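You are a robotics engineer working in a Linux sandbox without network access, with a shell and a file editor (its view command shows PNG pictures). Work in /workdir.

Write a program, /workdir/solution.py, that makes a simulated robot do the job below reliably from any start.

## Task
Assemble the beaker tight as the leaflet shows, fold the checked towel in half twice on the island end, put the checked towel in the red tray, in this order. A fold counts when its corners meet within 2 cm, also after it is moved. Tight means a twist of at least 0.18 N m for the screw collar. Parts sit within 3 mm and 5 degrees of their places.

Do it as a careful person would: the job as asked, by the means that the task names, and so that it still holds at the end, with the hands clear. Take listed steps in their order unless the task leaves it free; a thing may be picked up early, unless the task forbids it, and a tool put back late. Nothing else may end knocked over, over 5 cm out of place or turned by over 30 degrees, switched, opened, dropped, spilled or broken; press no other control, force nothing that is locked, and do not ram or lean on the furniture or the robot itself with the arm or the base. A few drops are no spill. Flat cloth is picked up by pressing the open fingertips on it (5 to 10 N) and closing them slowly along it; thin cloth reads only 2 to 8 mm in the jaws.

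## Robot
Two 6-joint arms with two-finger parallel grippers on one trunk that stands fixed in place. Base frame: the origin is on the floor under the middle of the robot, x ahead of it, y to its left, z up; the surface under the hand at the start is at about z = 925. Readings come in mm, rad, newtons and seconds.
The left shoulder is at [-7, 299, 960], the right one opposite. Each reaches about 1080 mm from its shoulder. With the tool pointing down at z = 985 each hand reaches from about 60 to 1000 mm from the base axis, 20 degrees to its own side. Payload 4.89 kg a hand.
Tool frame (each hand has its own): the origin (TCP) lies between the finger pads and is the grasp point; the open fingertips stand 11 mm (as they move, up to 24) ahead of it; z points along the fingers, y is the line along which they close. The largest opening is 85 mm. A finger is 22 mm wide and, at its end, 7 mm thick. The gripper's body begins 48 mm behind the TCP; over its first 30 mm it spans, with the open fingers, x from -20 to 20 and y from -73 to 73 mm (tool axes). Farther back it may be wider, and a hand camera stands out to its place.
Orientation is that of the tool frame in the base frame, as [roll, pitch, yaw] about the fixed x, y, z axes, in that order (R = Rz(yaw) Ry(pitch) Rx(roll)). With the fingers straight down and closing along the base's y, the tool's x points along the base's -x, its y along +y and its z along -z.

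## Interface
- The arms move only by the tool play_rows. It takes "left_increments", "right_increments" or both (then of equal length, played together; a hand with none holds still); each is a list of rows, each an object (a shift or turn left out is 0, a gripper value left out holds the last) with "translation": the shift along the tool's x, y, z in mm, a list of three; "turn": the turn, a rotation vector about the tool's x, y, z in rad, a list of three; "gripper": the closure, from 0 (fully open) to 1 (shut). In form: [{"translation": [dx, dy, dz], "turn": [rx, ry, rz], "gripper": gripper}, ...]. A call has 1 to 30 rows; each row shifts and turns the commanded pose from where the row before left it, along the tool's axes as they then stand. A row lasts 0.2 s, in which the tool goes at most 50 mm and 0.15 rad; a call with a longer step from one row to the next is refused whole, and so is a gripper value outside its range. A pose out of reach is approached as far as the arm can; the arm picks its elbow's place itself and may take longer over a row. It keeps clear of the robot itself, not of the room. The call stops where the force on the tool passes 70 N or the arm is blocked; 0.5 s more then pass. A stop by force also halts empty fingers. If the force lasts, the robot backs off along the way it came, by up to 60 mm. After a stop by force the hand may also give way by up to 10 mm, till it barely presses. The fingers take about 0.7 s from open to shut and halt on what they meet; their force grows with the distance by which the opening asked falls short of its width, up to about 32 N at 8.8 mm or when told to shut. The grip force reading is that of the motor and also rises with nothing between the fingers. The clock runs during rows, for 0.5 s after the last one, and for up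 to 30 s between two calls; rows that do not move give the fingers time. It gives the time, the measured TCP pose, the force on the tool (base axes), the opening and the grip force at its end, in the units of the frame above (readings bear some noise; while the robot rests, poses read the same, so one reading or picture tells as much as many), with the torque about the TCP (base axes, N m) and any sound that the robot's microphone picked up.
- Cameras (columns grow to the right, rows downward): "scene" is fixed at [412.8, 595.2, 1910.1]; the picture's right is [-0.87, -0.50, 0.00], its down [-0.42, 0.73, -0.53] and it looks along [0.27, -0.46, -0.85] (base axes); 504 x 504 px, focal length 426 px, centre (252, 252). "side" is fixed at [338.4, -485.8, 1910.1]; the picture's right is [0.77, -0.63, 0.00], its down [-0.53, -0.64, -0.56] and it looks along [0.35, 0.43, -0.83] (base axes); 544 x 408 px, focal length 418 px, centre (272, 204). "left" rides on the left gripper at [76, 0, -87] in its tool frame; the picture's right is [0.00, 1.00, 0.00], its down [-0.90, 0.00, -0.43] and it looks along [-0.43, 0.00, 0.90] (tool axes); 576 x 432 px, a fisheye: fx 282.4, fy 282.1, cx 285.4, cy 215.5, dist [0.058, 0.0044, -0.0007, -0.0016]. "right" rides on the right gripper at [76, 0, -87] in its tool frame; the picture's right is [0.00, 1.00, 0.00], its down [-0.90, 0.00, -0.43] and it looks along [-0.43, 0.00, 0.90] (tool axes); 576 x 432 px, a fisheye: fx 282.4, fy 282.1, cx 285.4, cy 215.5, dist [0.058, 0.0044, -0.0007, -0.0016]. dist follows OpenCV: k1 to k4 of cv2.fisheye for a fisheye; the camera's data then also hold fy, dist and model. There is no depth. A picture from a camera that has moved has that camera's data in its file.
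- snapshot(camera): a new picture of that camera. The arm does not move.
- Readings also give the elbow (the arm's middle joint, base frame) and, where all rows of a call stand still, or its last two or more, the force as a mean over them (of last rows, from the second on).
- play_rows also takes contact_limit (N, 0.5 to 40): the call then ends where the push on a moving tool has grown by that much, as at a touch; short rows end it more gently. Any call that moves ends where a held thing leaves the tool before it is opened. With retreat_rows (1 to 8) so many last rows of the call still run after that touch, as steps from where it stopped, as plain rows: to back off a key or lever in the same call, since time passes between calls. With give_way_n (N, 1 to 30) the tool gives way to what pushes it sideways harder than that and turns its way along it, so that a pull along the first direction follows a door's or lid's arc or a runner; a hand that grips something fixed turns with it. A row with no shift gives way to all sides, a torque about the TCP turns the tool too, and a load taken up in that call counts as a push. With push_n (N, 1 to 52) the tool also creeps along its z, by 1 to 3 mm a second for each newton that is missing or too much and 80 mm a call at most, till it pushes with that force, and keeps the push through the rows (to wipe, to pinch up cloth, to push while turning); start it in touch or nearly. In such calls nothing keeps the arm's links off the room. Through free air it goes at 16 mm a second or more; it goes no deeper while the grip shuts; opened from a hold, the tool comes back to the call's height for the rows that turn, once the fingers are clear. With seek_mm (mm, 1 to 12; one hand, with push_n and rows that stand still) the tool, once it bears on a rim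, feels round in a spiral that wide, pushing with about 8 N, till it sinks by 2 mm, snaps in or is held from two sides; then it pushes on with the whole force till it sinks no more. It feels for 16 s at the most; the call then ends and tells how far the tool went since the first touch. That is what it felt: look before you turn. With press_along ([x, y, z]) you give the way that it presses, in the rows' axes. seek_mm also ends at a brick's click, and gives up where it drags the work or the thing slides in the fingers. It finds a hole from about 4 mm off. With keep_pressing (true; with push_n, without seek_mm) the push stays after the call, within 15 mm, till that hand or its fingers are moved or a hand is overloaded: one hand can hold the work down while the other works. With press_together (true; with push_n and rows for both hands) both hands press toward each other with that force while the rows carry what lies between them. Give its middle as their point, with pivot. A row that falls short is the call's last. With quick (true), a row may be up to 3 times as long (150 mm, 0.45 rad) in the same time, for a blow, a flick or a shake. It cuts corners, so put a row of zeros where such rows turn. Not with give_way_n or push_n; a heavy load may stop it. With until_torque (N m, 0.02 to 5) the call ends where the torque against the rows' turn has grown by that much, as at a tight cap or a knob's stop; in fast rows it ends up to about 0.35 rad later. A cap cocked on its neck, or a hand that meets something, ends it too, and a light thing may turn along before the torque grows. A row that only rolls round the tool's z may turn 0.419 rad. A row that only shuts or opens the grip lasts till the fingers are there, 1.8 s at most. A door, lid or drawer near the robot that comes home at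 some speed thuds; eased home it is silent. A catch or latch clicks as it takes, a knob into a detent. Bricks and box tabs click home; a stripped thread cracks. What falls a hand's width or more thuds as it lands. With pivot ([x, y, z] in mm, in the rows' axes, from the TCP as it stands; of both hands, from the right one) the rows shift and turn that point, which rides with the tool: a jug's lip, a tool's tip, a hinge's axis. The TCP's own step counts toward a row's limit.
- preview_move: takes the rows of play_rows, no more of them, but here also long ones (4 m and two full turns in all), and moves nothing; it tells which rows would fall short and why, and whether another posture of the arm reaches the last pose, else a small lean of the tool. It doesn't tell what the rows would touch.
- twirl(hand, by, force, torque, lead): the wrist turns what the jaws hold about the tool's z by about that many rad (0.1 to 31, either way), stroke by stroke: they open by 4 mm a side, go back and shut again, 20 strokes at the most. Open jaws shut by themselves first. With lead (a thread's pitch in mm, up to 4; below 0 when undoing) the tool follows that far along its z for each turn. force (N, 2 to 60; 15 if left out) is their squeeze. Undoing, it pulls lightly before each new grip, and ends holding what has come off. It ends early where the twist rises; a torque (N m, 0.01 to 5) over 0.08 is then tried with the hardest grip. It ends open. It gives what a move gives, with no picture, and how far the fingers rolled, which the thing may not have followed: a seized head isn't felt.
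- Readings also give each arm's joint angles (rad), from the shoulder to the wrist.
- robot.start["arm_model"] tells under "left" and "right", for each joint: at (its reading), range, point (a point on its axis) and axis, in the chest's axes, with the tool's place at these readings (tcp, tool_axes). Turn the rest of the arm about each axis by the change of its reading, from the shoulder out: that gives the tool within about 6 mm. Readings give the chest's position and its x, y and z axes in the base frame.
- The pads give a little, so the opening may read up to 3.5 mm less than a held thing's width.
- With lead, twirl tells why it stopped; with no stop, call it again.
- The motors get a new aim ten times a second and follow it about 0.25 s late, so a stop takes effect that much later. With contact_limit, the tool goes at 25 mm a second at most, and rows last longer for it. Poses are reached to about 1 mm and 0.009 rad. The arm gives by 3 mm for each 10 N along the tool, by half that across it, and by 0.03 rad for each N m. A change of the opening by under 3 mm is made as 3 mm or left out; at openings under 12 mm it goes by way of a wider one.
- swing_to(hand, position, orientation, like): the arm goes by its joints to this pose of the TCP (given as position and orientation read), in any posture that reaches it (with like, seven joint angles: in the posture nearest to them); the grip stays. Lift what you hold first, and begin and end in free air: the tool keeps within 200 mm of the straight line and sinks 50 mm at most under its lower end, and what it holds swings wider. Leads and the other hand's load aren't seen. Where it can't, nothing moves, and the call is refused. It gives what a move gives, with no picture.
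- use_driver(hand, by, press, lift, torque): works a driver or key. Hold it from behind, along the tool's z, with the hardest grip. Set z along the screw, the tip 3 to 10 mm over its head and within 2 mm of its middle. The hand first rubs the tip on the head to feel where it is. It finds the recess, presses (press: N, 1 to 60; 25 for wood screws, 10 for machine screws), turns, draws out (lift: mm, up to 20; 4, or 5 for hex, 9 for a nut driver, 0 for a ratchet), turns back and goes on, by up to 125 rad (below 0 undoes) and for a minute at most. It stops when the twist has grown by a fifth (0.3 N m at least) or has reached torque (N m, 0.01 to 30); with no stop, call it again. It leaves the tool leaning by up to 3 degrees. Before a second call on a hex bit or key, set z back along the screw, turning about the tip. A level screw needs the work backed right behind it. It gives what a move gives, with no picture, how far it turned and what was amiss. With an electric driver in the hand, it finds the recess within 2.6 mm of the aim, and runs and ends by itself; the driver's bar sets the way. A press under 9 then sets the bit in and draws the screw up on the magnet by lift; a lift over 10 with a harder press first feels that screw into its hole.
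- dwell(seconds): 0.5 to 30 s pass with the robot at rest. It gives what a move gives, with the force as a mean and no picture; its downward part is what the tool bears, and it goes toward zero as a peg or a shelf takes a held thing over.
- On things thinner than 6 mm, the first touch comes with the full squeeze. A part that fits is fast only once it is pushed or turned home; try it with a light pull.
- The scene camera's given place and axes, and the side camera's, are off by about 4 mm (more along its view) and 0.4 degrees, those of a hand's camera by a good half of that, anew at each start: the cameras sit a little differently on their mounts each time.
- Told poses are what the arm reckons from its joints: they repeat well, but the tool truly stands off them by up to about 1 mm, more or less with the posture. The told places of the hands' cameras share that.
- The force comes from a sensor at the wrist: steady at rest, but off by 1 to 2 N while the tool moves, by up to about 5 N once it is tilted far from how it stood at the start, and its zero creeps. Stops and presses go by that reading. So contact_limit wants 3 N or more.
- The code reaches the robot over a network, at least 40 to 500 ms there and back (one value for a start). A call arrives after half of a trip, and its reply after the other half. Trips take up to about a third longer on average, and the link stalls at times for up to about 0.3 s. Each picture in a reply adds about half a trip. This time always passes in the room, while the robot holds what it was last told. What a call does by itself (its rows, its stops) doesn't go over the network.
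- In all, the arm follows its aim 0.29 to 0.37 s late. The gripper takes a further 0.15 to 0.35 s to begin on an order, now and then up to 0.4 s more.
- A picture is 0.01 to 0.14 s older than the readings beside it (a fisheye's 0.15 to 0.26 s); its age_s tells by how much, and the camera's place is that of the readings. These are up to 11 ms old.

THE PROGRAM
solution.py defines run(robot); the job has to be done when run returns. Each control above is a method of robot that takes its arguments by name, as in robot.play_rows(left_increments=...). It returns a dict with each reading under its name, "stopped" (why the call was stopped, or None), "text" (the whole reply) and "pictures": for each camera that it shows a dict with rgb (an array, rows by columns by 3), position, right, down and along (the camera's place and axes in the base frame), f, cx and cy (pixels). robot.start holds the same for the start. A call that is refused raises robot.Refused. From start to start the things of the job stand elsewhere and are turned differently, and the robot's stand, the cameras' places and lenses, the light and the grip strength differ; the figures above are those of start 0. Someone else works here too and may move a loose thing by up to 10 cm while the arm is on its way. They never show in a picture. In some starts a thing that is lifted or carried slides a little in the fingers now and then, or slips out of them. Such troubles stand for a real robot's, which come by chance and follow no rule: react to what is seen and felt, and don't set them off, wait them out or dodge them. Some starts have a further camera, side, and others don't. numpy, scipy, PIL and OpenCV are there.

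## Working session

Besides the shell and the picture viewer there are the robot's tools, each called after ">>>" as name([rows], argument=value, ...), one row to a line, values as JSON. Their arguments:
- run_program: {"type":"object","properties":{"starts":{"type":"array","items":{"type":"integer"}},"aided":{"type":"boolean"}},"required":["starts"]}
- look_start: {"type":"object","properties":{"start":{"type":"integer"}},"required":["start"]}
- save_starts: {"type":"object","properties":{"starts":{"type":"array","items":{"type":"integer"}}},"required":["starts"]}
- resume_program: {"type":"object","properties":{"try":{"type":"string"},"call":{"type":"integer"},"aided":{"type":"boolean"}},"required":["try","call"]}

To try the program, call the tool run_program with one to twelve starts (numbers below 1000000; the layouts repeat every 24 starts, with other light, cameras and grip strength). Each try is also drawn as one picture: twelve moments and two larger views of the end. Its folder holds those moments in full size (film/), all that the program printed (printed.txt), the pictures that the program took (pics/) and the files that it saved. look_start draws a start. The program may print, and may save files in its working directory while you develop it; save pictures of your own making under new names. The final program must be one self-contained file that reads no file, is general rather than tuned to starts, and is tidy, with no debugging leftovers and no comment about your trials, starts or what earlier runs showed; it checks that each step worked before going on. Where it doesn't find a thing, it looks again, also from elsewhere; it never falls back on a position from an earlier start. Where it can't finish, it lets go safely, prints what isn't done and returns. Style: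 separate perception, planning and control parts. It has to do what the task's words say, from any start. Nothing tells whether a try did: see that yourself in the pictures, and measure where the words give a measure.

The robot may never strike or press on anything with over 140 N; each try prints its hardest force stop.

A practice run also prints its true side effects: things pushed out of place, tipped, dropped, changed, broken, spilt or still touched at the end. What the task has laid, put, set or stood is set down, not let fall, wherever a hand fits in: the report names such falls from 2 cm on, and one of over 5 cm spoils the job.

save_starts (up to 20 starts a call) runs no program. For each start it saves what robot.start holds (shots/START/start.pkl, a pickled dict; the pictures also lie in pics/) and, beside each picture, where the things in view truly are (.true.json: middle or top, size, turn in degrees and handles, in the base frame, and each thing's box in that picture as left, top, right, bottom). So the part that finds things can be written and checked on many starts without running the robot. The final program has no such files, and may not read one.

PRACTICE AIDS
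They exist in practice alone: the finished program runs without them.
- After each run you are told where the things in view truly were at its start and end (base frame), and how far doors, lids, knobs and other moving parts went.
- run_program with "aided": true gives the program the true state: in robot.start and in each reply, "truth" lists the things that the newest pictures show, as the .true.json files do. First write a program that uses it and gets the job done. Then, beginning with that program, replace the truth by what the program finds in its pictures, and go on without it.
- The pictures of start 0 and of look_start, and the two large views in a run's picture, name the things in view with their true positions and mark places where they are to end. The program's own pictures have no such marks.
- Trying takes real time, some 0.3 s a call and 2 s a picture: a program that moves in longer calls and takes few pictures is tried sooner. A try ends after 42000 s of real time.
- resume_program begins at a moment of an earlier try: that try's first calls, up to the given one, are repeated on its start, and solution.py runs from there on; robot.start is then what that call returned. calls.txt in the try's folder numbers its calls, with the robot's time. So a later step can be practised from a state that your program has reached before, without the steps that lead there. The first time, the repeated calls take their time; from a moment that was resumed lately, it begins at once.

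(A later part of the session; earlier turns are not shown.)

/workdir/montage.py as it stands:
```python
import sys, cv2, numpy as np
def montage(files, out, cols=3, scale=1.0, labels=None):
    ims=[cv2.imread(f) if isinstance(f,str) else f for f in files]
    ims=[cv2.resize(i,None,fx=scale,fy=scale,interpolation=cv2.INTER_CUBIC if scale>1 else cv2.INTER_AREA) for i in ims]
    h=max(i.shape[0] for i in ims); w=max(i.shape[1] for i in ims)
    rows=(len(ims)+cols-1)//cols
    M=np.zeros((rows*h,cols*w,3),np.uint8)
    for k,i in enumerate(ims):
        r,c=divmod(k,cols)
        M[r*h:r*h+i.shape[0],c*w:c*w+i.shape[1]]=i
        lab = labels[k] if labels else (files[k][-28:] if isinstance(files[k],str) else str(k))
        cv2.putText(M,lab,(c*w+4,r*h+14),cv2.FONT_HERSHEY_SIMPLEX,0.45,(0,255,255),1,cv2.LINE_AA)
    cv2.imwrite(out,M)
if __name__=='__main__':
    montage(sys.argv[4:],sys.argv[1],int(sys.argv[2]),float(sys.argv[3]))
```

```bash
cd /workdir && cat dev/src/d1_beaker.py
```

```text
@dataclass
class Load:
    """A part between the fingers: its pose in the tool frame, the opening that it reads, and the one asked for."""
    shape: Shape
    held: Pose
    width: float
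    asked: float


class Handler:
    """Finds, takes and puts down the beaker's parts with one hand."""

    LONGEST_SLIDE = 45.0

    def __init__(self, hand, scene):
        self.hand, self.scene, self.load = hand, scene, None

    def go(self, goal, step=45.0):
        self.hand.go(goal, self.scene.obstacles(), self.load and self.load.held(self.load.shape.points), step)

    def look(self):
        view = self.hand.look()
        view.carried = [(self.load.shape, view.tool @ self.load.held)] if self.load else []
        return view

    def views_of(self, target, distance, yaws):
        views = []
        for yaw in yaws:
            self.go(looking_at(target, yaw, distance + 60 * bool(self.load), self.hand.mount, self.hand.arm))
            if not self.load and self.hand.opening < WIDEST - 5:
                self.hand.set_opening(WIDEST)
            views.append(self.look())
        return views

    def search(self, shape, views, centre, radius, toppled=True):
        floors = [TABLE, BOARD_TOP] + [BOARD_TOP + RING_ON_POST] * (shape is RING)
        return Finder(shape, views, self.scene.others(shape)).search(centre, radius, floors, toppled)

    def survey(self):
        """Find the board, what stands around it and, as far as they show, the parts."""
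        scene = self.scene
        for middle in ([760, -330], [700, -450], [700, -150]):
            views = self.views_of(at_height(middle, TABLE), 400, (0.9, -0.9, 0))
            scene.board = find_board(views)
            if scene.board:
                break
        else:
            raise Trouble('the board with the parts is not to be seen')
        scene.clutter = find_clutter(views)
        for shape in (RING, CUP, COLLAR, POST, SPOUT, COVER):
            pose, support = scene.likeliest(shape, self.search(shape, views, scene.board.centre, 200, toppled=False))
            if support > shape.sure:
                scene.note(shape, pose)

    def close_views(self, shape):
        """Two near views of a shape, from the side on which less stands in the way."""
        middle = self.scene.poses[shape](shape.middle)
        offsets = self.scene.obstacles(shape, *self.scene.fitted) - middle
        in_way = lambda yaw: np.sum(norm(offsets - np.outer(offsets[:, 2], Z - 0.5 * heading(yaw))) < 45)
        yaws = min([(0.9, -0.9), (1.7, 0), (0, -1.7)], key=lambda pair: sum(map(in_way, pair)))
        return self.views_of(middle, 230 + 0.4 * shape.height, yaws)

    def confirm(self, shape):
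        """Look from near by where a shape is noted, and correct the note. Gives the views if it is there."""
        scene = self.scene
        for _ in range(3):
            views, noted = self.close_views(shape), scene.poses[shape]
            finder = Finder(shape, views, scene.hiding(shape))
            fits = finder.follow(noted)
            if scene.on_cup(shape):
                fits += finder.follow(noted, (10, 20)) + finder.askew(scene.seat(shape, noted.R))
            pose, support = scene.likeliest(shape, fits + self.search(shape, views, noted.p, 110))
            if shape is CUP and pose.axis[2] > 0.999:
                pose, support = finder.refine(scene.standing(pose), [3, 3, 0.1], 1e-4, (3, 2, 1, 1))
            if support < shape.sure - 0.1:
                break
            scene.note(shape, pose)
            if norm(pose(shape.middle) - noted(shape.middle)) < 30:
                return views if support > shape.sure else None
        return None

    def locate(self, shape):
        """Find a shape, if need be by looking round for it, and give two near views of it."""
        scene = self.scene
        last = scene.poses[shape].p if shape in scene.poses else scene.board.centre
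        places = [last, scene.board.centre] + [last + 260 * heading(a) for a in np.radians([90, -90, 180, 45, -45])]
        views = shape in scene.poses and self.confirm(shape)
        while places and not views:
            place = at_height(np.clip(places.pop(0)[:2], [430, -650], [850, 100]), TABLE)
            fits = self.search(shape, self.views_of(place, 380, (0.9, 0, -0.9)), place, 230)
            pose, support = scene.likeliest(shape, fits)
            if support > shape.sure - 0.1:
                scene.note(shape, pose)
                views = self.confirm(shape)
        if not views:
            raise Trouble(f'the {shape.name} is not to be found')
        return views

    def still_there(self, shape, view):
        return Finder(shape, [view], self.scene.hiding(shape)).support(self.scene.poses[shape]) > 0.19

    def check_load(self):
        """Measure how the held part sits in the fingers, and give the view."""
        view, load = self.look(), self.load
        pose, support = Finder(load.shape, [view]).refine_held(view.tool @ load.held, view.tool)
        if abs(self.hand.opening - load.width) > 4 or support < 0.1:
            self.abandon()
            raise Trouble(f'the {load.shape.name} has slipped')
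        change = norm(pose(load.shape.points) - view.tool(load.held(load.shape.points))).max()
        if support > 0.2 and (change > 2.5 or not load.shape.round):
            if load.shape.round and angle_between(pose.axis, view.tool.R @ load.held.axis) < 0.04:
                pose = Pose(pose(load.shape.middle), view.tool.R @ load.held.R) @ Pose(-load.shape.middle)
            load.held, view.carried = view.tool.inverse() @ pose, [(load.shape, pose)]
        return view

    def take(self, shape, grip, views):
        """Close the fingers on a located shape and lift it a little."""
        hand, scene, first = self.hand, self.scene, self.scene.poses[shape]
        hand.set_opening(grip.opening)
        brink = 8 + tip_ahead(grip.opening) - (grip.tool.inverse()(shape.points)[:, 2].min() if shape.round else 0)
        self.go(backed_off(first @ grip.tool, brink + 30))
        hand.move(backed_off(first @ grip.tool, brink), step=5, contact_limit=6)
        last = self.look()
        pose, _ = Finder(shape, views + [last], scene.hiding(shape)).settled(first)
        if shape.round:
            pose = Pose(pose.p, turn_onto(first.axis, pose.axis) @ first.R)
        scene.poses[shape], tool = pose, pose @ grip.tool
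        if self.still_there(shape, last):
            hand.trim(backed_off(tool, brink))
            if hand.move(tool, step=5, contact_limit=6) or norm(hand.pose.p - tool.p) < 2.5:
                asked = grip.width - 3 if shape is COVER else 0
                hand.set_opening(asked)
                if max(asked + 1, grip.width - 3.5) < hand.opening < grip.width + 3.5:
                    held = hand.pose.inverse() @ pose if shape.round else grip.held.inverse()
                    self.load = Load(shape, held, hand.opening, asked)
                    del scene.poses[shape]
                    hand.rise(18)
                    return self.check_load()
                hand.set_opening(grip.opening)
        scene.misses.append(tool)
        hand.move(backed_off(tool, brink + 30), step=20)
        raise Trouble(f'the fingers have missed the {shape.name}')

    def tool_for(self, target):
        return target @ self.load.held.inverse()

    def lower_onto(self, target, beyond):
        """Lower the held part from just above to a pose, and on till it touches. Gives how far above it stops."""
        self.hand.move(self.tool_for(target).shifted(-beyond * Z), step=2.5, contact_limit=4)
        return self.height_over(target)

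    def height_over(self, target):
        return self.hand.pose(self.load.held.p)[2] - target.p[2]

    def release(self):
        load, self.load = self.load, None
        self.scene.note(load.shape, self.hand.pose @ load.held)
        self.hand.set_opening(load.width + 16)
        self.hand.move(backed_off(self.hand.pose, 55), step=15)

    def put_down(self, target):
        self.go(self.tool_for(target).shifted(25 * Z), 25)
        self.check_load()
        self.hand.trim(self.tool_for(target).shifted(10 * Z))
        self.lower_onto(target, 15)
        self.release()

    def set_down_blindly(self):
        """Lower the held part onto the island, however far it may have slid down in the fingers."""
        hand, load, slide = self.hand, self.load, self.LONGEST_SLIDE * Z
        pose = hand.pose @ load.held
        with suppress(Trouble):
            target = self.within_reach(restings(load.shape, pose.R, self.scene.free_spot(120)))
            lowest = hand.pose.inverse()(pose(load.shape.points) - slide)
            hand.go(self.tool_for(target).shifted(slide), self.scene.obstacles(), lowest, 20)
        pose = hand.pose @ load.held
        self.lower_onto(resting(load.shape, pose.R, at_height(pose(load.shape.middle), TABLE)), 3)
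        self.release()

    def abandon(self):
        """Set down what still hangs in the fingers; where they have lost it, note where to look for it."""
        load, scene = self.load, self.scene
        if load and self.hand.opening > load.asked + 1:
            self.set_down_blindly()
        elif load:
            shape, pose, self.load = load.shape, self.hand.pose @ load.held, None
            if shape is not CUP and norm((pose.p - scene.poses[CUP].p)[:2]) < 25:
                scene.note(shape, scene.seat(shape, pose.R))
            else:
                scene.note(shape, resting(shape, np.eye(3), at_height(pose.p, TABLE)))

    def fetch(self, shape):
        """Have a part in the hand, held so that it can be fitted. One that lies awkwardly is first laid anew."""
        arm, scene = self.hand.arm, self.scene
        if self.load and self.load.shape is shape:
            return self.check_load()
        self.abandon()
        for _ in range(4):
            views = self.locate(shape)
            pose, spot = scene.poses[shape], scene.free_spot(130, shape)
            grip = choose_grip(shape, pose, grips_for(shape), scene, arm)
            if grip:
                return self.take(shape, grip, views)
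            plan = turning(shape, pose, spot, scene, arm) or righting(shape, pose, spot, scene, arm)
            if plan:
                self.lay_anew(shape, *plan, views)
            else:
                self.make_room(shape)
        raise Trouble(f'the {shape.name} cannot be taken as it lies')

    def lay_anew(self, shape, grip, target, views):
        try:
            self.take(shape, grip, views)
            self.put_down(target)
        finally:
            self.abandon()

    def make_room(self, shape):
        """Take away the loose part that stands nearest to a shape."""
        arm, scene = self.hand.arm, self.scene

        def distance(other):
            return norm(scene.poses[other](other.middle) - scene.poses[shape](shape.middle))

        other = min((other for other, _ in scene.others(shape, POST, CUP, *scene.fitted)), key=distance, default=None)
        views = other and distance(other) < 130 and self.locate(other)
        grip = views and distance(other) < 130 and choose_grip(other, scene.poses[other], grips_for(other), scene, arm)
        if not grip:
            raise Trouble(f'the {shape.name} cannot be taken as it lies')
        self.take(other, grip, views)
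        self.put_down(self.upright_at(scene.free_spot(130) + other.height * Z))

    def within_reach(self, targets):
        """The first of these poses that the arm can bring the held part to."""
        for target in targets:
            tool = self.tool_for(target)
            if self.hand.arm.reaches(tool, tool.shifted(90 * Z), obstacles=self.scene.obstacles()):
                return target
        raise Trouble(f'the place of the {self.load.shape.name} is out of reach')

    def upright_at(self, place):
        """A pose of the held part with its top at that place."""
        return self.within_reach(Pose(place, R) for R in upright_turns(self.load.shape, self.load.held, self.hand.pose))


class Assembler(Handler):
    """Puts the beaker together."""

    ENTRY = {RING: 22, SPOUT: 9, COLLAR: 10, COVER: 8}
    WISHED_TWIST, LEAST_TWIST = 0.30, 0.22

    def __init__(self, hand, scene):
        super().__init__(hand, scene)
        self.cup_aside = self.tight = False

    def assemble(self):
        """Work through the leaflet; after a mishap, go on from where things then stand."""
        self.survey()
        for tries_left in reversed(range(16)):
            try:
                return self.carry_on()
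            except Trouble:
                if not tries_left:
                    raise

    def carry_on(self):
        if not self.cup_aside or self.scene.poses[CUP].axis[2] < 0.999:
            self.stand_cup_aside()
        for shape in (RING, SPOUT, COLLAR):
            if shape not in self.scene.fitted:
                self.fit(shape)
        if not self.tight:
            self.tighten()
            self.tight = True
        self.close_cover()

    def stand_cup_aside(self):
        """Stand the cup on the bare island, where the hand has room and the towel will pass it by."""
        self.cup_aside = False
        self.fetch(CUP)
        self.put_down(self.upright_at(self.scene.free_spot(110) + CUP.height * Z))
        self.cup_aside = True

    def aim(self, shape):
        """Bring the held part just over its seat on the cup, and give that seat."""
        scene, views = self.scene, []
        for rise, aside in ((55, 90), (8, 0)):
            seat = self.upright_at(scene.seat(shape).p)
            tool = self.tool_for(seat)
            self.go(tool.shifted((self.ENTRY[shape] + rise) * Z + aside * at_height(tool.R[:, 1], 0)), 25)
            views.append(self.check_load())
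            cup, support = Finder(CUP, views, scene.others(CUP)).refine(scene.poses[CUP], [3, 3, 0.2], 1e-4)
            scene.note(CUP, cup if support > 0.2 else scene.poses[CUP])
            if support < 0.2 or not self.still_there(CUP, views[-1]):
                self.locate(CUP)
                raise Trouble('the cup keeps moving')
        seat = scene.seat(shape, seat.R)
        self.hand.trim(self.tool_for(seat).shifted((self.ENTRY[shape] + 3) * Z))
        return seat

    def hook_on(self, seat, low):
        """Start the held part on the rim slantwise, and give its seat as it then lies."""
        hand = self.hand
        above, beside, drawn, level = hooking(seat, MOUTHS[self.load.shape], low)
        hand.rise(6)
        hand.move(self.tool_for(above), step=5)
        hand.trim(self.tool_for(above))
        hand.move(self.tool_for(beside), step=1.0, contact_limit=3)
        dip = self.height_over(drawn) * Z
        hand.move(self.tool_for(drawn.shifted(dip + 0.3 * Z)), step=1.0)
        hand.move(*(self.tool_for(drawn.toward(level, share).shifted(dip)) for share in np.linspace(0.2, 1, 5)))
        return Pose(at_height(level.p, seat.p[2]), seat.R)

    def slip_on(self, seat):
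        """Lower the held part onto its seat; slantwise, where it catches on the rim."""
        hand, shape = self.hand, self.load.shape
        ahead = unit(at_height(hand.pose.R[:, 0] * np.sign(hand.pose.R[0, 0]), 0))
        for low in (None, ahead, np.cross(Z, ahead), -ahead):
            if self.lower_onto(seat if low is None else self.hook_on(seat, low), 3) > 2.5:
                if shape is not RING:
                    hand.press(10)
                    hand.ease()
                if self.height_over(seat) > 2.5:
                    self.check_load()
            if self.height_over(seat) < 4:
                return
        hand.rise(30)
        self.abandon()
        raise Trouble(f'the {shape.name} does not go onto the cup')

    def put_on(self, shape):
        self.fetch(shape)
        self.slip_on(self.aim(shape))
        self.release()

    def sits(self, shape):
        """Look whether a part that is supposed to be on the cup sits in its place there."""
        scene = self.scene
        if not scene.on_cup(shape):
            return False
        views = self.locate(CUP)
        seat = scene.seat(shape, scene.poses[shape].R)
        pose, support = Finder(shape, views).settled(seat)
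        if support < 0.25 or norm(pose.p - seat.p) > 4.5 or angle_between(pose.axis, Z) > 0.1:
            return False
        scene.poses[shape] = Pose(seat.p, pose.R)
        return True

    def fit(self, shape):
        """Put a part on the cup, and see that it sits there."""
        if not self.sits(shape):
            self.put_on(shape)
            if not self.sits(shape):
                raise Trouble(f'the {shape.name} does not sit in its place')
        self.scene.fitted.append(shape)

    def grip_collar(self):
        """Grip the collar by its upper step, with the wrist turned back for a long stroke."""
        hand, top = self.hand, self.scene.poses[COLLAR].p
        bearing = np.arctan2(*(top - hand.arm.points[0])[1::-1])
        tool = Pose(top + (tip_ahead(COLLAR_STEP_WIDTH) - COLLAR_STEP_HEIGHT + 1.5) * Z, pointing_down(bearing + 2.2))
        hand.set_opening(70)
        self.go(tool.shifted(35 * Z))
        if self.still_there(COLLAR, self.look()) and hand.move(tool.shifted(3 * Z), step=5, contact_limit=6):
            hand.trim(tool)
            hand.set_opening(0)
            if abs(hand.opening - COLLAR_STEP_WIDTH) < 2.5:
                return
            hand.set_opening(70)
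        hand.rise(40)
        self.locate(CUP)
        raise Trouble('the fingers have missed the collar')

    def tighten(self):
        """Screw the collar down. The fingertips push on its ledge, which keeps the cup from turning along."""
        hand, scene = self.hand, self.scene
        for _ in range(4):
            self.grip_collar()
            rest, twist = hand.read('moment')[2], 0.0
            hand.press(35)
            if not hand.play([{'turn': [0, 0, 0.15]}] * 30, push_n=35, until_torque=0.08):
                hand.press(52)
                for _ in range(11):
                    hand.play([{'turn': [0, 0, 0.025]}] * 3, push_n=52)
                    twist = max(twist, hand.read('moment')[2] - rest)
                    if twist > self.WISHED_TWIST:
                        break
            hand.ease()
            top = hand.pose.p + (COLLAR_STEP_HEIGHT - tip_ahead(COLLAR_STEP_WIDTH)) * Z
            scene.note(CUP, Pose(at_height(top, scene.poses[CUP].p[2])))
            scene.poses[COLLAR] = Pose(top)
            hand.set_opening(70)
            hand.rise(35)
            if twist > self.LEAST_TWIST and top[2] - scene.poses[CUP].p[2] < TIGHT_COLLAR + 1.8:
                return
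        raise Trouble('the collar does not come tight')

    def close_cover(self):
        """Put the cover on and press it home with the fingertips, till it snaps."""
        hand = self.hand
        self.fetch(COVER)
        hand.rig.sounds = ''
        self.put_on(COVER)
        if 'snap' in hand.rig.sounds:
            return
        tool = Pose(self.scene.poses[COVER].p + tip_ahead(10) * Z, pointing_down())
        self.go(tool.shifted(25 * Z))
        hand.set_opening(10)
        hand.trim(tool.shifted(20 * Z))
        if self.still_there(COVER, self.look()) and not hand.move(tool.shifted(-12 * Z), step=2.5, contact_limit=4):
            for force in (15, 30, 42, 52):
                hand.press(force, 8)
                if 'snap' in hand.rig.sounds:
                    break
            hand.ease()
        snapped = 'snap' in hand.rig.sounds
        hand.rise(60)
        hand.set_opening(WIDEST)
        if not snapped:
            self.locate(CUP)
            raise Trouble('the cover does not snap on')
```

```bash
cd /workdir && cat dev/src/c1_grips.py
```

```text
class Scene:
    """What is known of the things on the island."""

    def __init__(self):
        self.poses = {}
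        self.fitted, self.misses = [], []
        self.board = self.tray = None
        self.clutter = np.zeros((0, 3))

    def standing(self, cup):
        """The pose of an upright cup, set to the height of what it stands on."""
        return Pose(at_height(cup.p, CUP.height + (BOARD_TOP if self.board.outside(cup.p) < 0 else TABLE)))

    def note(self, shape, pose):
        """Note where a shape is. The cup takes its parts along, as long as it stands."""
        if shape is CUP:
            if pose.axis[2] > 0.999:
                pose = self.standing(pose)
            else:
                self.fitted.clear()
            for part in self.fitted:
                self.poses[part] = self.poses[part].shifted(pose.p - self.poses[CUP].p)
        self.poses[shape] = pose

    def seat(self, shape, R=np.eye(3)):
        return Pose(self.poses[CUP].p + SEATS[shape] * Z, R)

    def on_cup(self, shape, pose=None):
        pose = pose or self.poses.get(shape)
        return shape in SEATS and CUP in self.poses and pose is not None and norm(pose.p - self.seat(shape).p) < 35

    def merit(self, shape, pose, support):
        """A pose counts for less where the shape would lean, float over the island or be sunk into it."""
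        points = pose(shape.points)
        floating = points[:, 2].min() - self.floor(pose(shape.middle), 3) - RING_ON_POST * (shape is RING)
        sunk = (self.floor(points, -5) - points[:, 2]).max() - 1
        gap = 0 if self.on_cup(shape, pose) else max(floating, sunk)
        leaning = shape.round and 0.13 < angle_between(pose.axis, Z) < 0.8
        return support - np.clip(0.04 * (gap - 3), 0, 0.25) - 0.08 * leaning

    def likeliest(self, shape, fits):
        return max(fits, key=lambda fit: self.merit(shape, *fit), default=(None, 0.0))

    def others(self, *shapes):
        return [(shape, pose) for shape, pose in self.poses.items() if shape not in shapes]

    def hiding(self, shape):
        """The known things that may hide a shape: not those of the beaker, where it lies on top of that."""
        return self.others(shape, CUP, *self.fitted) if self.on_cup(shape) else self.others(shape)

    def obstacles(self, *ignored):
        points = [pose(shape.points * [share, share, 1]) for shape, pose in self.others(*ignored)
                  for share in ((1, 0.5) if shape.round else (1,))]
        return np.vstack([self.clutter, *points])

    def floor(self, points, margin=5):
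        return np.where(self.board.outside(points) < margin, BOARD_TOP, TABLE + 1)

    def free_spot(self, room, *ignored):
        """A place on the bare island with so much room around it, if possible before the board's right corner."""
        wish = at_height(self.board.corners[0] - 110 * X - 10 * Y, TABLE)
        spots, obstacles = grid(wish, 240, 15), self.obstacles(*ignored)[:, :2]
        spots = spots[(spots[:, 0] > wish[0] - 20) & (spots[:, 1] > wish[1] - 125)]
        gaps = np.minimum(norm(spots[:, None, :2] - obstacles).min(axis=1), self.board.outside(spots) + 30)
        return spots[np.argmin(norm(spots - wish) + 10 * np.maximum(room - gaps, 0))]


@dataclass
class Grip:
    """A way to hold a shape: the tool's pose in the shape's frame as it closes, and once the pads have righted it."""
    tool: Pose
    held: Pose
    width: float
    opening: float
    cost: float


def pads_at(point, approach, closing, width):
    """The tool pose that has the point between the pads, 8 mm behind their tips."""
    return Pose(point + (8 - tip_ahead(width)) * approach, np.c_[np.cross(closing, approach), closing, approach])


def skewed(tool, point, turn):
    return Pose(point, turned(turn)) @ Pose(-point) @ tool


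ROUND_GRIPS = {CUP: (55.8, 48), SPOUT: (14.5, 16), COLLAR: (58, 17.5), COVER: (56, 30)}


def round_grips(shape):
    width, deepest = ROUND_GRIPS[shape]
    for turn in np.linspace(-np.pi, np.pi, 24, endpoint=False):
        for pitch in (0, -0.22, 0.22, -0.45, 0.45):
            for less in (0, 3):
                depth = deepest - less - 8 * np.cos(pitch) - 9 * abs(np.sin(pitch))
                tool = pads_at(-depth * Z, turned(pitch * heading(turn)) @ -Z, heading(turn), width)
                for spare in (22, 12):
                    yield Grip(tool, tool, width, width + spare, 3 * abs(pitch) + 0.2 * less + 0.4 * (spare < 20))


def handle_grips():
    """The ring by the bend of a handle; the pads turn the handle into their own plane."""
    for side in (-1, 1):
        bend = np.array([side * 50, 0, -4.5])
        for closing, pitch, depth in product((Y, -Y), (0, 0.25, 0.5), (17, 12, 7)):
            held = pads_at(bend - depth * Z, turned(side * pitch * Y) @ -Z, closing, 9)
            camera_outside = held.R[0, 0] * side > 0
            for skew in (0, -0.2, 0.2, -0.4, 0.4):
                yield Grip(skewed(held, bend, skew * X), held, 9, 24 + 30 * abs(skew),
                           1.5 * pitch + 0.08 * (17 - depth) + 2 * abs(skew) + 0.5 * camera_outside)


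def girth_grips():
    """The ring across its band, between the handles."""
    for turn in np.radians([90, 70, 110, -90, -70, -110]):
        for pitch in (0, -0.2, 0.2, -0.4, 0.4, -0.6, 0.6):
            tool = pads_at(-3 * Z, turned(pitch * heading(turn)) @ -Z, heading(turn), 60)
            for spare in (20, 12):
                yield Grip(tool, tool, 60, 60 + spare, 2.5 + 1.5 * abs(pitch) + abs(np.cos(turn)) + 0.4 * (spare < 20))


def band_grips():
    """The ring by the flat faces of its band: good enough to move it, though not to fit it."""
    turns = np.radians([50, 70, 90, 110, 130, -50, -70, -90, -110, -130])
    for turn, closing, pitch, skew in product(turns, (Z, -Z), (0, -0.35, 0.35), (0, -0.2, 0.2, -0.4, 0.4)):
        point = 27 * heading(turn) - 4.25 * Z
        held = pads_at(point, -heading(turn + pitch), closing, 8.5)
        yield Grip(skewed(held, point, skew * np.cross(Z, heading(turn))), held, 8.5, 28,
                   abs(pitch) + abs(np.cos(turn)) + 4 * abs(skew))


# Where a toppled shape can be gripped: its width there, the place, and what speaks against it.
WAISTS = {CUP: [(55.5, -50 * Z, 0), (55.5, -34 * Z, 0.2), (55.5, -68 * Z, 0.2)],
          RING: [(9, side * 56.5 * X - 34 * Z, 0) for side in (-1, 1)],
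          SPOUT: [(14.5, -9 * Z, 0), (45, -31 * Z, 0.5)], COLLAR: [(58, -16 * Z, 0)], COVER: [(56, -29 * Z, 0)]}


def waist_grips(shape, pose):
    """Grips on a toppled shape that close level, so that the hand can tip it back about the line of closing."""
    if not shape.round:
        lines = [pose.R[:, 0]]
    elif abs(pose.axis[2]) < 0.97:
        lines = [unit(np.cross(Z, pose.axis))]
    else:
        lines = [heading(turn) for turn in np.arange(0, np.pi, 0.4)]
    slants = np.arange(-1.2, 1.25, 0.1)
    for (width, point, cost), line, sign, slant, deeper in product(WAISTS[shape], lines, (1, -1), slants, (5, 0)):
        approach = turned(slant * line) @ unit(line[2] * line - Z)
        tool = pose.inverse() @ pads_at(pose(point) + deeper * approach, approach, sign * line, width)
        if min(clearance(backed_off(tool, back), width + 14, shape.points) for back in (0, 15)) > 2.5:
            yield Grip(tool, tool, width, width + 14, cost + 0.3 * (deeper == 0))


def grips_for(shape):
    return [*handle_grips(), *girth_grips()] if shape is RING else list(round_grips(shape))


def backed_off(tool, distance):
    return tool.shifted(-distance * tool.axis)


def clearance(tool, opening, obstacles):
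    """The gap between the gripper, with its camera, and the nearest of the points."""
    local = tool.inverse()(obstacles[norm(obstacles - tool.p) < 170])
    gap, tip = opening / 2, tip_ahead(opening)
    local[:, 1] = np.abs(local[:, 1])
    blocks = [([-11, gap, -30], [11, gap + 7, tip + 2]), ([-8, gap, -30], [8, gap + 13, tip - 7]),
              ([-16, gap - 1, -40], [16, gap + 18, tip - 39]), ([-20, 0, -160], [20, 0.4 * gap + 52, -44]),
              ([-42, 0, -160], [100, 42, -62])]
    return min(norm(np.maximum(np.maximum(low - local, local - high), 0)).min(initial=99)
               for low, high in np.array(blocks))


def height_over_floor(tool, grip, scene):
    points = tool(hand_points(grip.opening, grip.width))
    return (points[:, 2] - scene.floor(points)).min()


def lean_of(tool):
    return angle_between(tool.axis, -Z)


def grip_cost(grip, tool, scene, obstacles, most_lean=1.1):
    """How awkward a grip is with the tool in that pose; infinite where it would touch something or keeps missing."""
    misses = sum(norm(miss.p - tool.p) < 15 and norm(rotvec(miss.R.T @ tool.R)) < 0.35 for miss in scene.misses)
    if misses > 1 or lean_of(tool) > most_lean or height_over_floor(tool, grip, scene) < 0.8:
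        return np.inf
    gap = min(clearance(backed_off(tool, back), grip.opening, obstacles) for back in (0, 25))
    crowded = (max(0, 14 - gap) / 7) ** 2 if gap > 1.5 else np.inf
    return grip.cost + 0.7 * lean_of(tool) + crowded + 0.15 * (1 + tool.R[0, 0]) + 2 * misses


def cheapest_first(options, cost):
    priced = sorted(((cost(option), option) for option in options), key=lambda pair: pair[0])
    return [option for price, option in priced if price < np.inf]


def workable(tool, arm, obstacles):
    return arm.reaches(tool, backed_off(tool, 70), tool.shifted(70 * Z), obstacles=obstacles)


def choose_grip(shape, pose, grips, scene, arm):
    obstacles = scene.obstacles(shape)
    grips = cheapest_first(grips, lambda grip: grip_cost(grip, pose @ grip.tool, scene, obstacles))
    return next((grip for grip in grips if workable(pose @ grip.tool, arm, obstacles)), None)


def resting(shape, R, spot):
    """The pose in which a shape so turned rests with its middle over a spot."""
    return Pose(spot - at_height(R @ shape.middle, (shape.points @ R[2]).min()), R)


def restings(shape, R, spot):
    """Such poses all round the upright, the least turned ones first."""
    turns = sorted(np.linspace(-np.pi, np.pi, 16, endpoint=False), key=abs)
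    return [resting(shape, turned(turn * Z) @ R, spot) for turn in turns]


def turning(shape, pose, spot, scene, arm):
    """A grip on the ring's band, and a pose to lay it down in, turned so that it can then be taken by a handle."""
    grip, obstacles = shape is RING and choose_grip(shape, pose, band_grips(), scene, arm), scene.obstacles(shape)
    for new in restings(shape, pose.R, spot) if grip else []:
        if workable(new @ grip.held, arm, obstacles) and choose_grip(shape, new, grips_for(shape), scene, arm):
            return grip, new
    return None


def righting(shape, pose, spot, scene, arm):
    """A grip on a toppled shape, and a pose to put it down in: as nearly upright as can be, or else just as it lies."""
    obstacles, options = scene.obstacles(shape), []
    for grip in waist_grips(shape, pose):
        tool = pose @ grip.tool
        cost = grip_cost(grip, tool, scene, obstacles, 1.25)
        for turn in np.arange(-2.4, 2.45, 0.1) if cost < np.inf else []:
            new = resting(shape, turned(turn * tool.R[:, 1]) @ pose.R, spot)
            tilt, leans = angle_between(new.axis, Z), np.array([lean_of(tool), lean_of(new @ grip.tool)])
            rolls_over = shape is COVER and 0.7 < tilt < 1.57
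            better = tilt < min(1.67, angle_between(pose.axis, Z) - 0.5) and not rolls_over
            if leans[1] < 1.25 and (better or abs(turn) < 0.05):
                options.append((cost + (5 * tilt if better else 20) + leans @ leans, grip, new))
    for _, grip, new in cheapest_first(options, lambda option: option[0]):
        if height_over_floor(new @ grip.tool, grip, scene) > 3 and workable(pose @ grip.tool, arm, obstacles):
            for laid in restings(shape, new.R, spot):
                tool = laid @ grip.tool
                if grip_cost(grip, tool, scene, obstacles, 1.25) < 3 and workable(tool, arm, obstacles):
                    return grip, laid
    return None


def upright_turns(shape, held, tool):
    """Upright orientations for a held shape, those first that need the least turning of the tool."""
    if shape is RING:
        options = [turned(turn * Z) for turn in (0, np.pi, 0.5, -0.5, np.pi - 0.5, np.pi + 0.5)]
        return sorted(options, key=lambda R: (abs(R[0, 1]) > 0.1, (R @ held.R.T)[0, 0]))
    upright = turn_onto((tool @ held).axis, Z) @ tool.R @ held.R
    options = [turned(turn * Z) @ upright for turn in np.linspace(-np.pi, np.pi, 16, endpoint=False)]
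    return sorted(options, key=lambda R: (R @ held.R.T)[0, 0])


def hooking(seat, mouth, low):
    """Poses that bring a part in slantwise: its low side passes the rim, draws the cup into line, and it is righted.

    mouth is the radius (below 0 for a plug), how deep that edge lies under the part's top, and how far it goes in.
    """
    radius, depth, entry = mouth
    edge = seat.p + (entry - depth) * Z + abs(radius) * low
    slant = Pose(edge, turned(0.15 * np.cross(Z, low))) @ Pose(-edge) @ seat.shifted(entry * Z)
    out = np.sign(radius) * low
    return (slant.shifted(3.5 * out + 3 * Z), slant.shifted(3.5 * out - 5 * Z),
            slant.shifted(-1.2 * out), seat.shifted(entry * Z - 1.2 * out))


def cruising_height(start, goal, body, obstacles):
    """The TCP's height that takes a body, given as points in the tool frame, over all that lies between two poses."""
    spanned = np.vstack([body @ start.toward(goal, share).R.T for share in np.linspace(0, 1, 5)])
    way, offsets = (goal.p - start.p)[:2], obstacles[:, :2] - start.p[:2]
    aside = norm(offsets - np.outer(np.clip(offsets @ way / (way @ way + 1e-9), 0, 1), way))
    return obstacles[aside < norm(spanned[:, :2]).max() + 15, 2].max(initial=BOARD_TOP) + 18 - spanned[:, 2].min()


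def looking_at(target, yaw, distance, mount, arm, pitch=0.0, above=0.07):
    """A tool pose within reach from which the camera has the target by that angle above the picture's middle."""
    sight = mount.R @ unit([0, -np.tan(above), 1])
    for share, more in [(1, 0), (1, 0.15), (0.7, 0.3), (0.4, 0.45), (0, 0.6)]:
        R = pointing_down(share * yaw, pitch + more)
        tool = Pose(target - R @ (distance * sight + mount.p), R)
        if arm.reaches(tool, tool.shifted(20 * Z)):
            return tool
    raise Trouble('a place that has to be looked at is out of reach')
```

```bash
cd /workdir && cat dev/src/d0_hand.py; cat build.sh; cat dev/pv.py; ls dev
```

```text
# ======================================================================================================
# Control
# ======================================================================================================

STILL = {}


def closure(opening):
    return float(np.clip(1 - opening / WIDEST, 0, 1))


def rows_along(poses):
    return [{'translation': (a.R.T @ (b.p - a.p)).tolist(), 'turn': rotvec(a.R.T @ b.R).tolist()}
            for a, b in zip(poses, poses[1:])]


class Rig:
    """The robot: both hands, and its latest readings."""

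    def __init__(self, robot):
        self.robot, self.reading, self.sounds = robot, robot.start, ''
        self.left, self.right = Hand(self, 'left'), Hand(self, 'right')

    def calibrate(self):
        self.left.calibrate(Pose(np.array([430.0, 330, 1230]), pointing_down(0, 0.15)))
        self.right.calibrate(Pose(np.array([470.0, -330, 1230]), pointing_down(0, 0.15)))

    def play(self, rows, **options):
        """Play rows, given by hand. Tells whether they ran to their end."""
        for first in range(0, max(map(len, rows.values())), 30):
            chunks = {hand.side + '_increments': some[first:first + 30] for hand, some in rows.items()}
            try:
                self.reading = self.robot.play_rows(**chunks, **options)
            except self.robot.Refused as refusal:
                raise Trouble(f'a move was refused: {refusal}') from refusal
            self.sounds += ' '.join(line for line in self.reading['text'].splitlines() if line.startswith('heard'))
            if self.reading['stopped']:
                return False
        return True

    def follow(self, ways, step=45.0, **options):
        """Take hands through equally long lists of poses, in straight lines and in time with each other."""
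        paths = {hand: [hand.pose] for hand in ways}
        for goals in zip(*ways.values()):
            legs = [(path[-1], goal) for path, goal in zip(paths.values(), goals)]
            count = max(max(norm(b.p - a.p) / step, norm(rotvec(a.R.T @ b.R)) / 0.12) for a, b in legs) // 1 + 1
            for path, (a, b) in zip(paths.values(), legs):
                path += [a.toward(b, share) for share in np.arange(1, count + 1) / count]
        return self.play({hand: rows_along(path) + [STILL] for hand, path in paths.items()}, **options)

    def set_openings(self, hands, opening):
        self.play({hand: [{'gripper': closure(opening)}] for hand in hands})


class Hand:
    """One arm with its gripper and its camera."""

    def __init__(self, rig, side):
        self.rig, self.side, self.arm = rig, side, ArmModel(rig.reading, side)
        self.mount = self.cast = None

    def read(self, name):
        return np.array(self.rig.reading[f'{self.side}_{name}'], float)

    @property
    def pose(self):
        return Pose(self.read('position'), Rotation.from_euler('xyz', self.read('orientation')).as_matrix())

    @property
    def opening(self):
        return float(self.read('grip_width'))

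    @property
    def joints(self):
        return self.read('joint angles')[self.arm.used]

    def tipping(self, way):
        """How much more the fingertip on that side bears than the other one."""
        moment = 1000 * self.read('moment') - np.cross(tip_ahead(self.opening) * self.pose.axis, self.read('ft_force'))
        return float(moment @ np.cross(way, Z)) / (self.opening / 2 + 3)

    def play(self, rows, **options):
        return self.rig.play({self: rows}, **options)

    def move(self, *poses, step=45.0, **options):
        return self.rig.follow({self: poses}, step, **options)

    def rise(self, distance):
        return self.move(self.pose.shifted(distance * Z), step=20)

    def trim(self, goal):
        """Take up what a move has left over."""
        for _ in range(3):
            if norm(goal.p - self.pose.p) > 0.3 or norm(rotvec(goal.R.T @ self.pose.R)) > 0.004:
                self.move(goal)

    def travel(self, goal, height=0.0, step=45.0):
        """Go to a pose by way of a height, turning the way that the joints allow and coming down slowly."""
        start, ends = self.pose, (self.joints, self.arm.solve(goal, 0.05))
        if ends[1] is None:
            raise Trouble('a pose is out of reach')
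        first, last = (at_height(pose.p, max(pose.p[2], height)) for pose in (start, goal))
        while last[2] > goal.p[2] and self.arm.solve(Pose(last, goal.R), 0.05) is None:
            last = last + 15 * unit(at_height(self.arm.points[0] - last, 0))
        turning = np.abs(ends[1] - ends[0])[[0, -1]].sum() + angle_between(start.axis, goal.axis)
        shares = np.linspace(0, 1, int(max(norm(last - first) / step, turning / 0.13)) + 2)
        turns = [Rotation.from_matrix(self.arm.forward(ends[0] + s * (ends[1] - ends[0]))[0].R) for s in shares]
        across = [Pose(first + s * (last - first), R.as_matrix()) for s, R in zip(shares[1:-1], turns[1:-1])]
        count = int(norm(last - goal.p) / (18 if lean_of(goal) < 0.7 else 10)) + 2
        down = [Pose(place, goal.R) for place in np.linspace(last, goal.p, count)]
        if not self.move(Pose(first, start.R), *across, *down, step=step):
            raise Trouble('a move was stopped: ' + self.rig.reading['stopped'])

    def go(self, goal, obstacles, carried=None, step=45.0, least=0.0):
        """Travel to a pose over whatever stands in the way; carried are the points of a load, in the tool frame."""
        bodies = [hand_points(self.opening), WRIST] + ([] if carried is None else [carried])
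        self.travel(goal, max(least, *(cruising_height(self.pose, goal, body, obstacles) for body in bodies)), step)

    def press(self, force, count=6):
        """Press straight down, for so many rows. The push stays on until the next one changes it."""
        self.play([STILL] * count, push_n=force, press_along=list(self.pose.R.T @ -Z))

    def ease(self):
        self.press(1, 8)

    def set_opening(self, opening):
        self.rig.set_openings([self], opening)

    def look(self):
        self.play([STILL])
        picture = self.rig.robot.snapshot(camera=self.side)['pictures'][self.side]
        return View(picture, self.pose, self.opening, self.mount, self.cast)

    def calibrate(self, goal):
        """Learn the camera's mounting and colours, over the bare island."""
        self.set_opening(WIDEST)
        for back in (0, 40, 80):
            self.travel(goal.shifted(-back * X), self.pose.p[2])
            view = self.look()
            mount, support = calibrate(view)
            if support > 0.6:
                self.mount, self.cast = mount, view.cast
                return
        raise Trouble(f'the {self.side} camera does not show its fingers')

#!/bin/sh
# build.sh [final|extra.py]
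cd /workdir
if [ "$1" = final ]; then
python - <<'PY'
import glob
parts = [open(f).read().strip('\n') for f in sorted(glob.glob('dev/src/[a-e]*.py'))]
open('solution.py', 'w').write('\n\n\n'.join(parts) + '\n')
PY
else cat dev/src/[a-e]*.py $1 dev/debug.py > solution.py; fi
python -m py_compile solution.py && rm -rf __pycache__
"""pv.py run:n run:n ... [c=3] [s=1]: whole looks by call number -> v/a.png"""
import sys, glob; sys.path[:0]=['/workdir','/workdir/dev']
from pics import looks; from montage import montage
F=[];N=[];c=3;s=1.0
for a in sys.argv[1:]:
    if a[:2]=='c=': c=int(a[2:]); continue
    if a[:2]=='s=': s=float(a[2:]); continue
    r,_,ix=a.partition(':'); r=glob.glob(f'/workdir/runs/{r}*')[0].split('/')[-1]
    L=looks(r); ns=[min(L,key=lambda k:abs(k-int(i))) for i in ix.split(',')]
    F+=[L[n][1] for n in ns]; N+=[f'{r[:3]}/{r[9:]}:{n}' for n in ns]
montage(F,'/workdir/v/a.png',c,s,N)
ba.pkl
ba.py
base0.py
cam.py
collect_body.py
crop.py
debug.py
debug_towel.py
ed.py
lab.py
lab2.py
lib.py
m.py
pics.py
poses.pkl
pv.py
queue.txt
resume.txt
src
src_055
src_064
src_072
sum.py
t1.py
t10.py
t11.py
t12.py
t13.py
t14.py
t15.py
t16.py
t17.py
t18.py
t19.py
t2.py
t3.py
t30.py
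t31.py
t32.py
t33.py
t34.py
t35.py
t36.py
t37.py
t38.py
t39.py
t4.py
t40.py
t41.py
t42.py
t43.py
t44.py
t45.py
t5.py
t6.py
t7.py
t8.py
t9.py
tw.sh
tz.py
x1.py
x2.py
x3.py
x4.py
x5.py
x6.py
xb.py
xr.py
xt.py
xt2.py
xt3.py
zoom.py
```

```bash
cd /workdir && ls runs/073_start16/pics | grep png | tr '\n' ' ' | cut -c1-6000
```

```text
000_left.png 000_right.png 000_scene.png 000_side.png 005_left.png 010_right.png 014_right.png 018_right.png 022_right.png 026_right.png 031_right.png 037_right.png 047_right.png 051_right.png 064_right.png 067_right.png 075_right.png 084_right.png 088_right.png 1008_right.png 100_right.png 1011_right.png 1016_right.png 1024_right.png 1027_right.png 1037_right.png 1041_right.png 1046_right.png 1054_right.png 1057_right.png 105_right.png 1068_right.png 1071_right.png 1076_right.png 1084_right.png 1087_right.png 1097_right.png 1100_right.png 1105_right.png 1114_right.png 1117_right.png 111_right.png 1127_right.png 1131_right.png 1136_right.png 1144_right.png 1147_right.png 1157_right.png 1160_right.png 1165_right.png 1174_right.png 1177_right.png 1187_right.png 1190_right.png 1195_right.png 1201_right.png 1204_right.png 120_right.png 1214_right.png 1218_right.png 1223_right.png 1232_right.png 1235_right.png 123_right.png 1244_right.png 1247_right.png 1252_right.png 1260_right.png 1263_right.png 1273_right.png 1276_right.png 1281_right.png 1289_right.png 1292_right.png 1303_right.png 1307_right.png 1312_right.png 1320_right.png 1323_right.png 1333_right.png 1336_right.png 1341_right.png 1349_right.png 1352_right.png 135_right.png 1361_right.png 1366_right.png 1371_right.png 1379_right.png 1382_right.png 1392_right.png 1395_right.png 1400_right.png 1408_right.png 140_right.png 1411_right.png 1421_right.png 1424_right.png 1429_right.png 1438_right.png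 1441_right.png 1451_right.png 1454_right.png 1459_right.png 1467_right.png 146_right.png 1472_right.png 1475_right.png 1478_right.png 1481_right.png 1486_right.png 1494_right.png 1497_right.png 1507_right.png 1512_right.png 1518_right.png 1526_right.png 1530_right.png 1533_right.png 1543_right.png 1546_right.png 154_right.png 1550_right.png 1553_right.png 1558_right.png 1566_right.png 1569_right.png 1572_right.png 1582_right.png 1585_right.png 158_right.png 1590_right.png 1593_right.png 1598_right.png 1606_right.png 1609_right.png 1612_right.png 1620_right.png 1633_right.png 1637_right.png 1642_right.png 1656_right.png 1673_right.png 1697_right.png 169_right.png 1701_right.png 1706_right.png 1714_right.png 1716_right.png 1719_right.png 1722_right.png 1735_right.png 173_right.png 1743_right.png 1747_left.png 1754_right.png 1756_left.png 1770_right.png 1772_left.png 1780_right.png 1783_left.png 1789_left.png 179_right.png 1800_left.png 1808_right.png 1811_left.png 1823_left.png 1826_left.png 1829_left.png 1841_left.png 1851_left.png 1865_left.png 1878_left.png 187_right.png 1881_left.png 1884_left.png 190_right.png 201_right.png 205_right.png 211_right.png 220_right.png 223_right.png 234_right.png 238_right.png 244_right.png 250_right.png 253_right.png 264_right.png 267_right.png 273_right.png 281_right.png 284_right.png 295_right.png 300_right.png 305_right.png 314_right.png 317_right.png 327_right.png 332_right.png 337_right.png 345_right.png 349_right.png 359_right.png 362_right.png 368_right.png 376_right.png 379_right.png 390_right.png 394_right.png 399_right.png 408_right.png 413_right.png 416_right.png 419_right.png 422_right.png 428_right.png 436_right.png 439_right.png 450_right.png 453_right.png 458_right.png 466_right.png 469_right.png 480_right.png 483_right.png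 488_right.png 497_right.png 500_right.png 510_right.png 513_right.png 518_right.png 527_right.png 530_right.png 540_right.png 543_right.png 549_right.png 557_right.png 560_right.png 570_right.png 573_right.png 579_right.png 587_right.png 590_right.png 600_right.png 603_right.png 609_right.png 617_right.png 621_right.png 625_right.png 630_right.png 639_right.png 642_right.png 652_right.png 656_right.png 661_right.png 670_right.png 673_right.png 683_right.png 687_right.png 692_right.png 700_right.png 704_right.png 714_right.png 717_right.png 722_right.png 728_right.png 731_right.png 742_right.png 745_right.png 750_right.png 758_right.png 761_right.png 771_right.png 775_right.png 781_right.png 789_right.png 792_right.png 802_right.png 805_right.png 810_right.png 818_right.png 822_right.png 832_right.png 836_right.png 841_right.png 849_right.png 852_right.png 863_right.png 867_right.png 872_right.png 880_right.png 883_right.png 891_right.png 894_right.png 899_right.png 908_right.png 911_right.png 921_right.png 924_right.png 929_right.png 937_right.png 940_right.png 950_right.png 953_right.png 959_right.png 967_right.png 970_right.png 980_right.png 983_right.png 988_right.png 996_right.png 999_right.png 
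```

```bash
cd /workdir && python - <<'E'
import sys; sys.path[:0]=['/workdir']
from montage import montage
n=['084','100','105','111','120','123','135','140','146','154','158','169']
montage([f'runs/073_start16/pics/{i}_right.png' for i in n],'v/a.png',3,0.8,n)
n=['1438','1451','1459','1467','1472','1478','1486','1494','1497','1507','1518','1526']
montage([f'runs/073_start16/pics/{i}_right.png' for i in n],'v/b.png',3,0.8,n)
E
cat dev/debug.py
```

```text
# ---- development hooks (not part of the final program)
import pickle, time, traceback, functools, os
np.set_printoptions(precision=1, suppress=True, linewidth=200)
_LOG = open('log.txt', 'w'); _T = {}; _STATE = {'n': 0, 'rig': None, 'scene': None}; _CHECK = {}
_NAMES = {'cup': 'beaker cup', 'handle ring': 'handle ring', 'spout': 'spout', 'screw collar': 'screw collar', 'cover': 'spout cover'}
def _fmt(a):
    if isinstance(a, (float, np.floating)): return f'{a:.2f}'
    if isinstance(a, Pose): return f'{a.p} tilt {np.degrees(angle_between(a.axis, Z)):.0f}'
    if isinstance(a, Shape): return a.name
    if isinstance(a, Cloth): return f'{a.corners[:, :2].round().astype(int).tolist()} size {a.size} fill {a.fill:.2f} stray {a.stray:.0f} whole {a.whole}'
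    if isinstance(a, Quad): return f'{a.corners[:, :2].round().astype(int).tolist()}'
    if isinstance(a, (tuple, list)): return '(' + ', '.join(_fmt(x) for x in a[:6]) + ')'
    if isinstance(a, Hand): return a.side
    if isinstance(a, (View, Grip)): return type(a).__name__
    return str(a)[:160]
def DEBUG(*a):
    rig = _STATE['rig']
    print(f"{_STATE['n']:4} {rig.reading['time'] if rig else 0:6.1f}", *[_fmt(x) for x in a], file=_LOG, flush=True)
def _err(shape, pose):
    t = _T.get(_NAMES.get(shape.name))
    if not t or pose is None: return ''
    return f"err {pose([0, 0, -27 if shape is RING else -shape.height / 2]) - t['centre']} truetilt {t['tilt']}"
class _Spy:
    def __init__(s, robot): s.robot, s.start, s.Refused = robot, robot.start, robot.Refused
    def __getattr__(s, name):
        def call(**k):
            r = getattr(s.robot, name)(**k); _STATE['n'] += 1
            if name == 'snapshot':
                for t in r.get('truth') or []: _T[t['name']] = t
            else:
                heard = [l for l in r['text'].splitlines() if l.startswith('heard')]
                stop = r['stopped'] if r['stopped'] and 'as much as was asked' not in r['stopped'] else ''
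                if heard or stop: DEBUG('  !!', stop[:90], *heard)
                if k.get('push_n', 0) > 30 and not k['right_increments'][0] == {}: DEBUG('    twist', r['right_moment'][2], 'z', r['right_position'][2])
            return r
        return call
def _wrap(cls, name, after=None):
    f = getattr(cls, name, None)
    if f is None: return
    @functools.wraps(f)
    def g(s, *a, **k):
        try: r = f(s, *a, **k)
        except Trouble as e:
            if not getattr(e, 'told', 0): DEBUG('TROUBLE in', name, e); e.told = 1
            raise
        if after: after(s, r, *a, **k)
        else: DEBUG(name, *a, '->', r)
        return r
    setattr(cls, name, g)
_SHAPES = {s.name: s for s in (CUP, RING, SPOUT, COLLAR, COVER, POST)}
def _plain(a):
    if isinstance(a, Shape): return ('@Shape', a.name)
    if isinstance(a, (Pose, Quad)): return ('@obj', type(a).__name__, _plain(vars(a)))
    if isinstance(a, dict): return ('@dict', [(_plain(k), _plain(v)) for k, v in a.items()])
    if isinstance(a, list): return [_plain(x) for x in a]
    return a
def _back(a):
    if isinstance(a, tuple) and a and isinstance(a[0], str):
        if a[0] == '@Shape': return _SHAPES[a[1]]
        if a[0] == '@obj': return globals()[a[1]](**_back(a[2]))
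        if a[0] == '@dict': return {_back(k): _back(v) for k, v in a[1]}
    return [_back(x) for x in a] if isinstance(a, list) else a
def CHECK(tag):
    rig = _STATE['rig']
    _CHECK[_STATE['n']] = _plain(dict(scene=vars(_STATE['scene']), start={k: v for k, v in _STATE['start'].items() if k not in ('pictures', 'truth')},
                                      hands={h.side: [h.mount, h.cast] for h in (rig.left, rig.right)}))
    pickle.dump(_CHECK, open('check.pkl', 'wb')); DEBUG('== CHECK', tag)
def RESUME(robot, folder=None, n=None):
    """dev/resume.txt: try folder and call number"""
    if folder is None: folder, n = open('/workdir/dev/resume.txt').read().split()
    checks = pickle.load(open(f'/workdir/runs/{folder}/check.pkl', 'rb'))
    state = _back(checks[max(k for k in checks if k <= int(n))])
    now, robot.start = robot.start, state['start']
    rig, scene = Rig(robot), Scene()
    rig.reading = now; _STATE['n'] = int(n); vars(scene).update(state['scene'])
    for h in (rig.left, rig.right): h.mount, h.cast = state['hands'][h.side]
    return rig, scene
def _hook(cls, key):
    init = cls.__init__
    def g(s, *a):
        init(s, *a); _STATE[key] = s
        if key == 'rig': _STATE['start'] = a[0].start
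    cls.__init__ = g
_hook(Rig, 'rig'); _hook(Scene, 'scene')
_VIEWS = []
def _looked(s, v):
    v.n = _STATE['n']
    _VIEWS.append(dict(n=v.n, side=s.side, tool=(v.tool.p, v.tool.R), opening=s.opening, mount=None if s.mount is None else (s.mount.p, s.mount.R), cast=s.cast, truth=dict(_T)))
_wrap(Hand, 'look', _looked)
def _found(tag):
    def log(s, fits, *a, **k):
        r = _STATE['scene'].likeliest(s.shape, fits)
        DEBUG(tag, s.shape, *r, r[0] and _STATE['scene'].merit(s.shape, *r), _err(s.shape, r[0]))
    return log
_wrap(Finder, 'search', _found('  search')); _wrap(Finder, 'follow', _found('  follow'))
_wrap(Finder, 'support', lambda s, r, p: DEBUG('  support', s.shape, r, _err(s.shape, p)))
_wrap(Finder, 'refine_held', lambda s, r, p, tool, *a, **k: DEBUG('  held', s.shape, r[1], 'moved', tool.R.T @ (r[0](s.shape.middle) - p(s.shape.middle)), np.degrees(tool.R.T @ rotvec(r[0].R @ p.R.T)), _err(s.shape, r[0])))
_settled = Finder.settled
def _settled_log(s, pose):
    import sys
    r = _settled(s, pose)
    if sys._getframe(1).f_code.co_name == 'sits': DEBUG('  sits', s.shape, r[1], 'off', r[0].p - pose.p, 'tilt', np.degrees(angle_between(r[0].axis, Z)), _err(s.shape, r[0]))
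    return r
Finder.settled = _settled_log
_wrap(Handler, 'take', lambda s, r, shape, *a, **k: DEBUG('take', shape, 'opening', s.hand.opening, 'lean', np.degrees(angle_between(s.hand.pose.axis, -Z)), 'Fz', s.hand.read('ft_force')[2]))
_wrap(Handler, 'release', lambda s, r: DEBUG('  released; Fz', s.hand.read('ft_force')[2]))
_wrap(Handler, 'fetch', lambda *a: None)
_wrap(Handler, 'put_down', lambda s, r, t: DEBUG('put down', t))
_wrap(Handler, 'lower_onto', lambda s, r, *a, **k: DEBUG('  lowered', r))
for _n in ('survey', 'stand_cup_aside', 'fit', 'tighten', 'close_cover'):
    _wrap(Assembler, _n, lambda s, r, *a, _n=_n: CHECK(_n + ' ' + ' '.join(map(_fmt, a))))
if 'Folder' in globals(): exec(open('/workdir/dev/debug_towel.py').read())
_attempt = attempt
def attempt(step, otherwise):
    def logged():
        try: step()
        except Exception: DEBUG('FAILED', otherwise); traceback.print_exc(file=_LOG); raise
    return _attempt(logged, otherwise)
_run = run
def run(robot):
    t0 = time.time()
    try: _run(_Spy(robot))
    except Exception: DEBUG('CRASH'); traceback.print_exc(file=_LOG); print(traceback.format_exc().splitlines()[-1])
    DEBUG('end; real s', time.time() - t0)
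    pickle.dump(_VIEWS, open('views.pkl', 'wb'))
```

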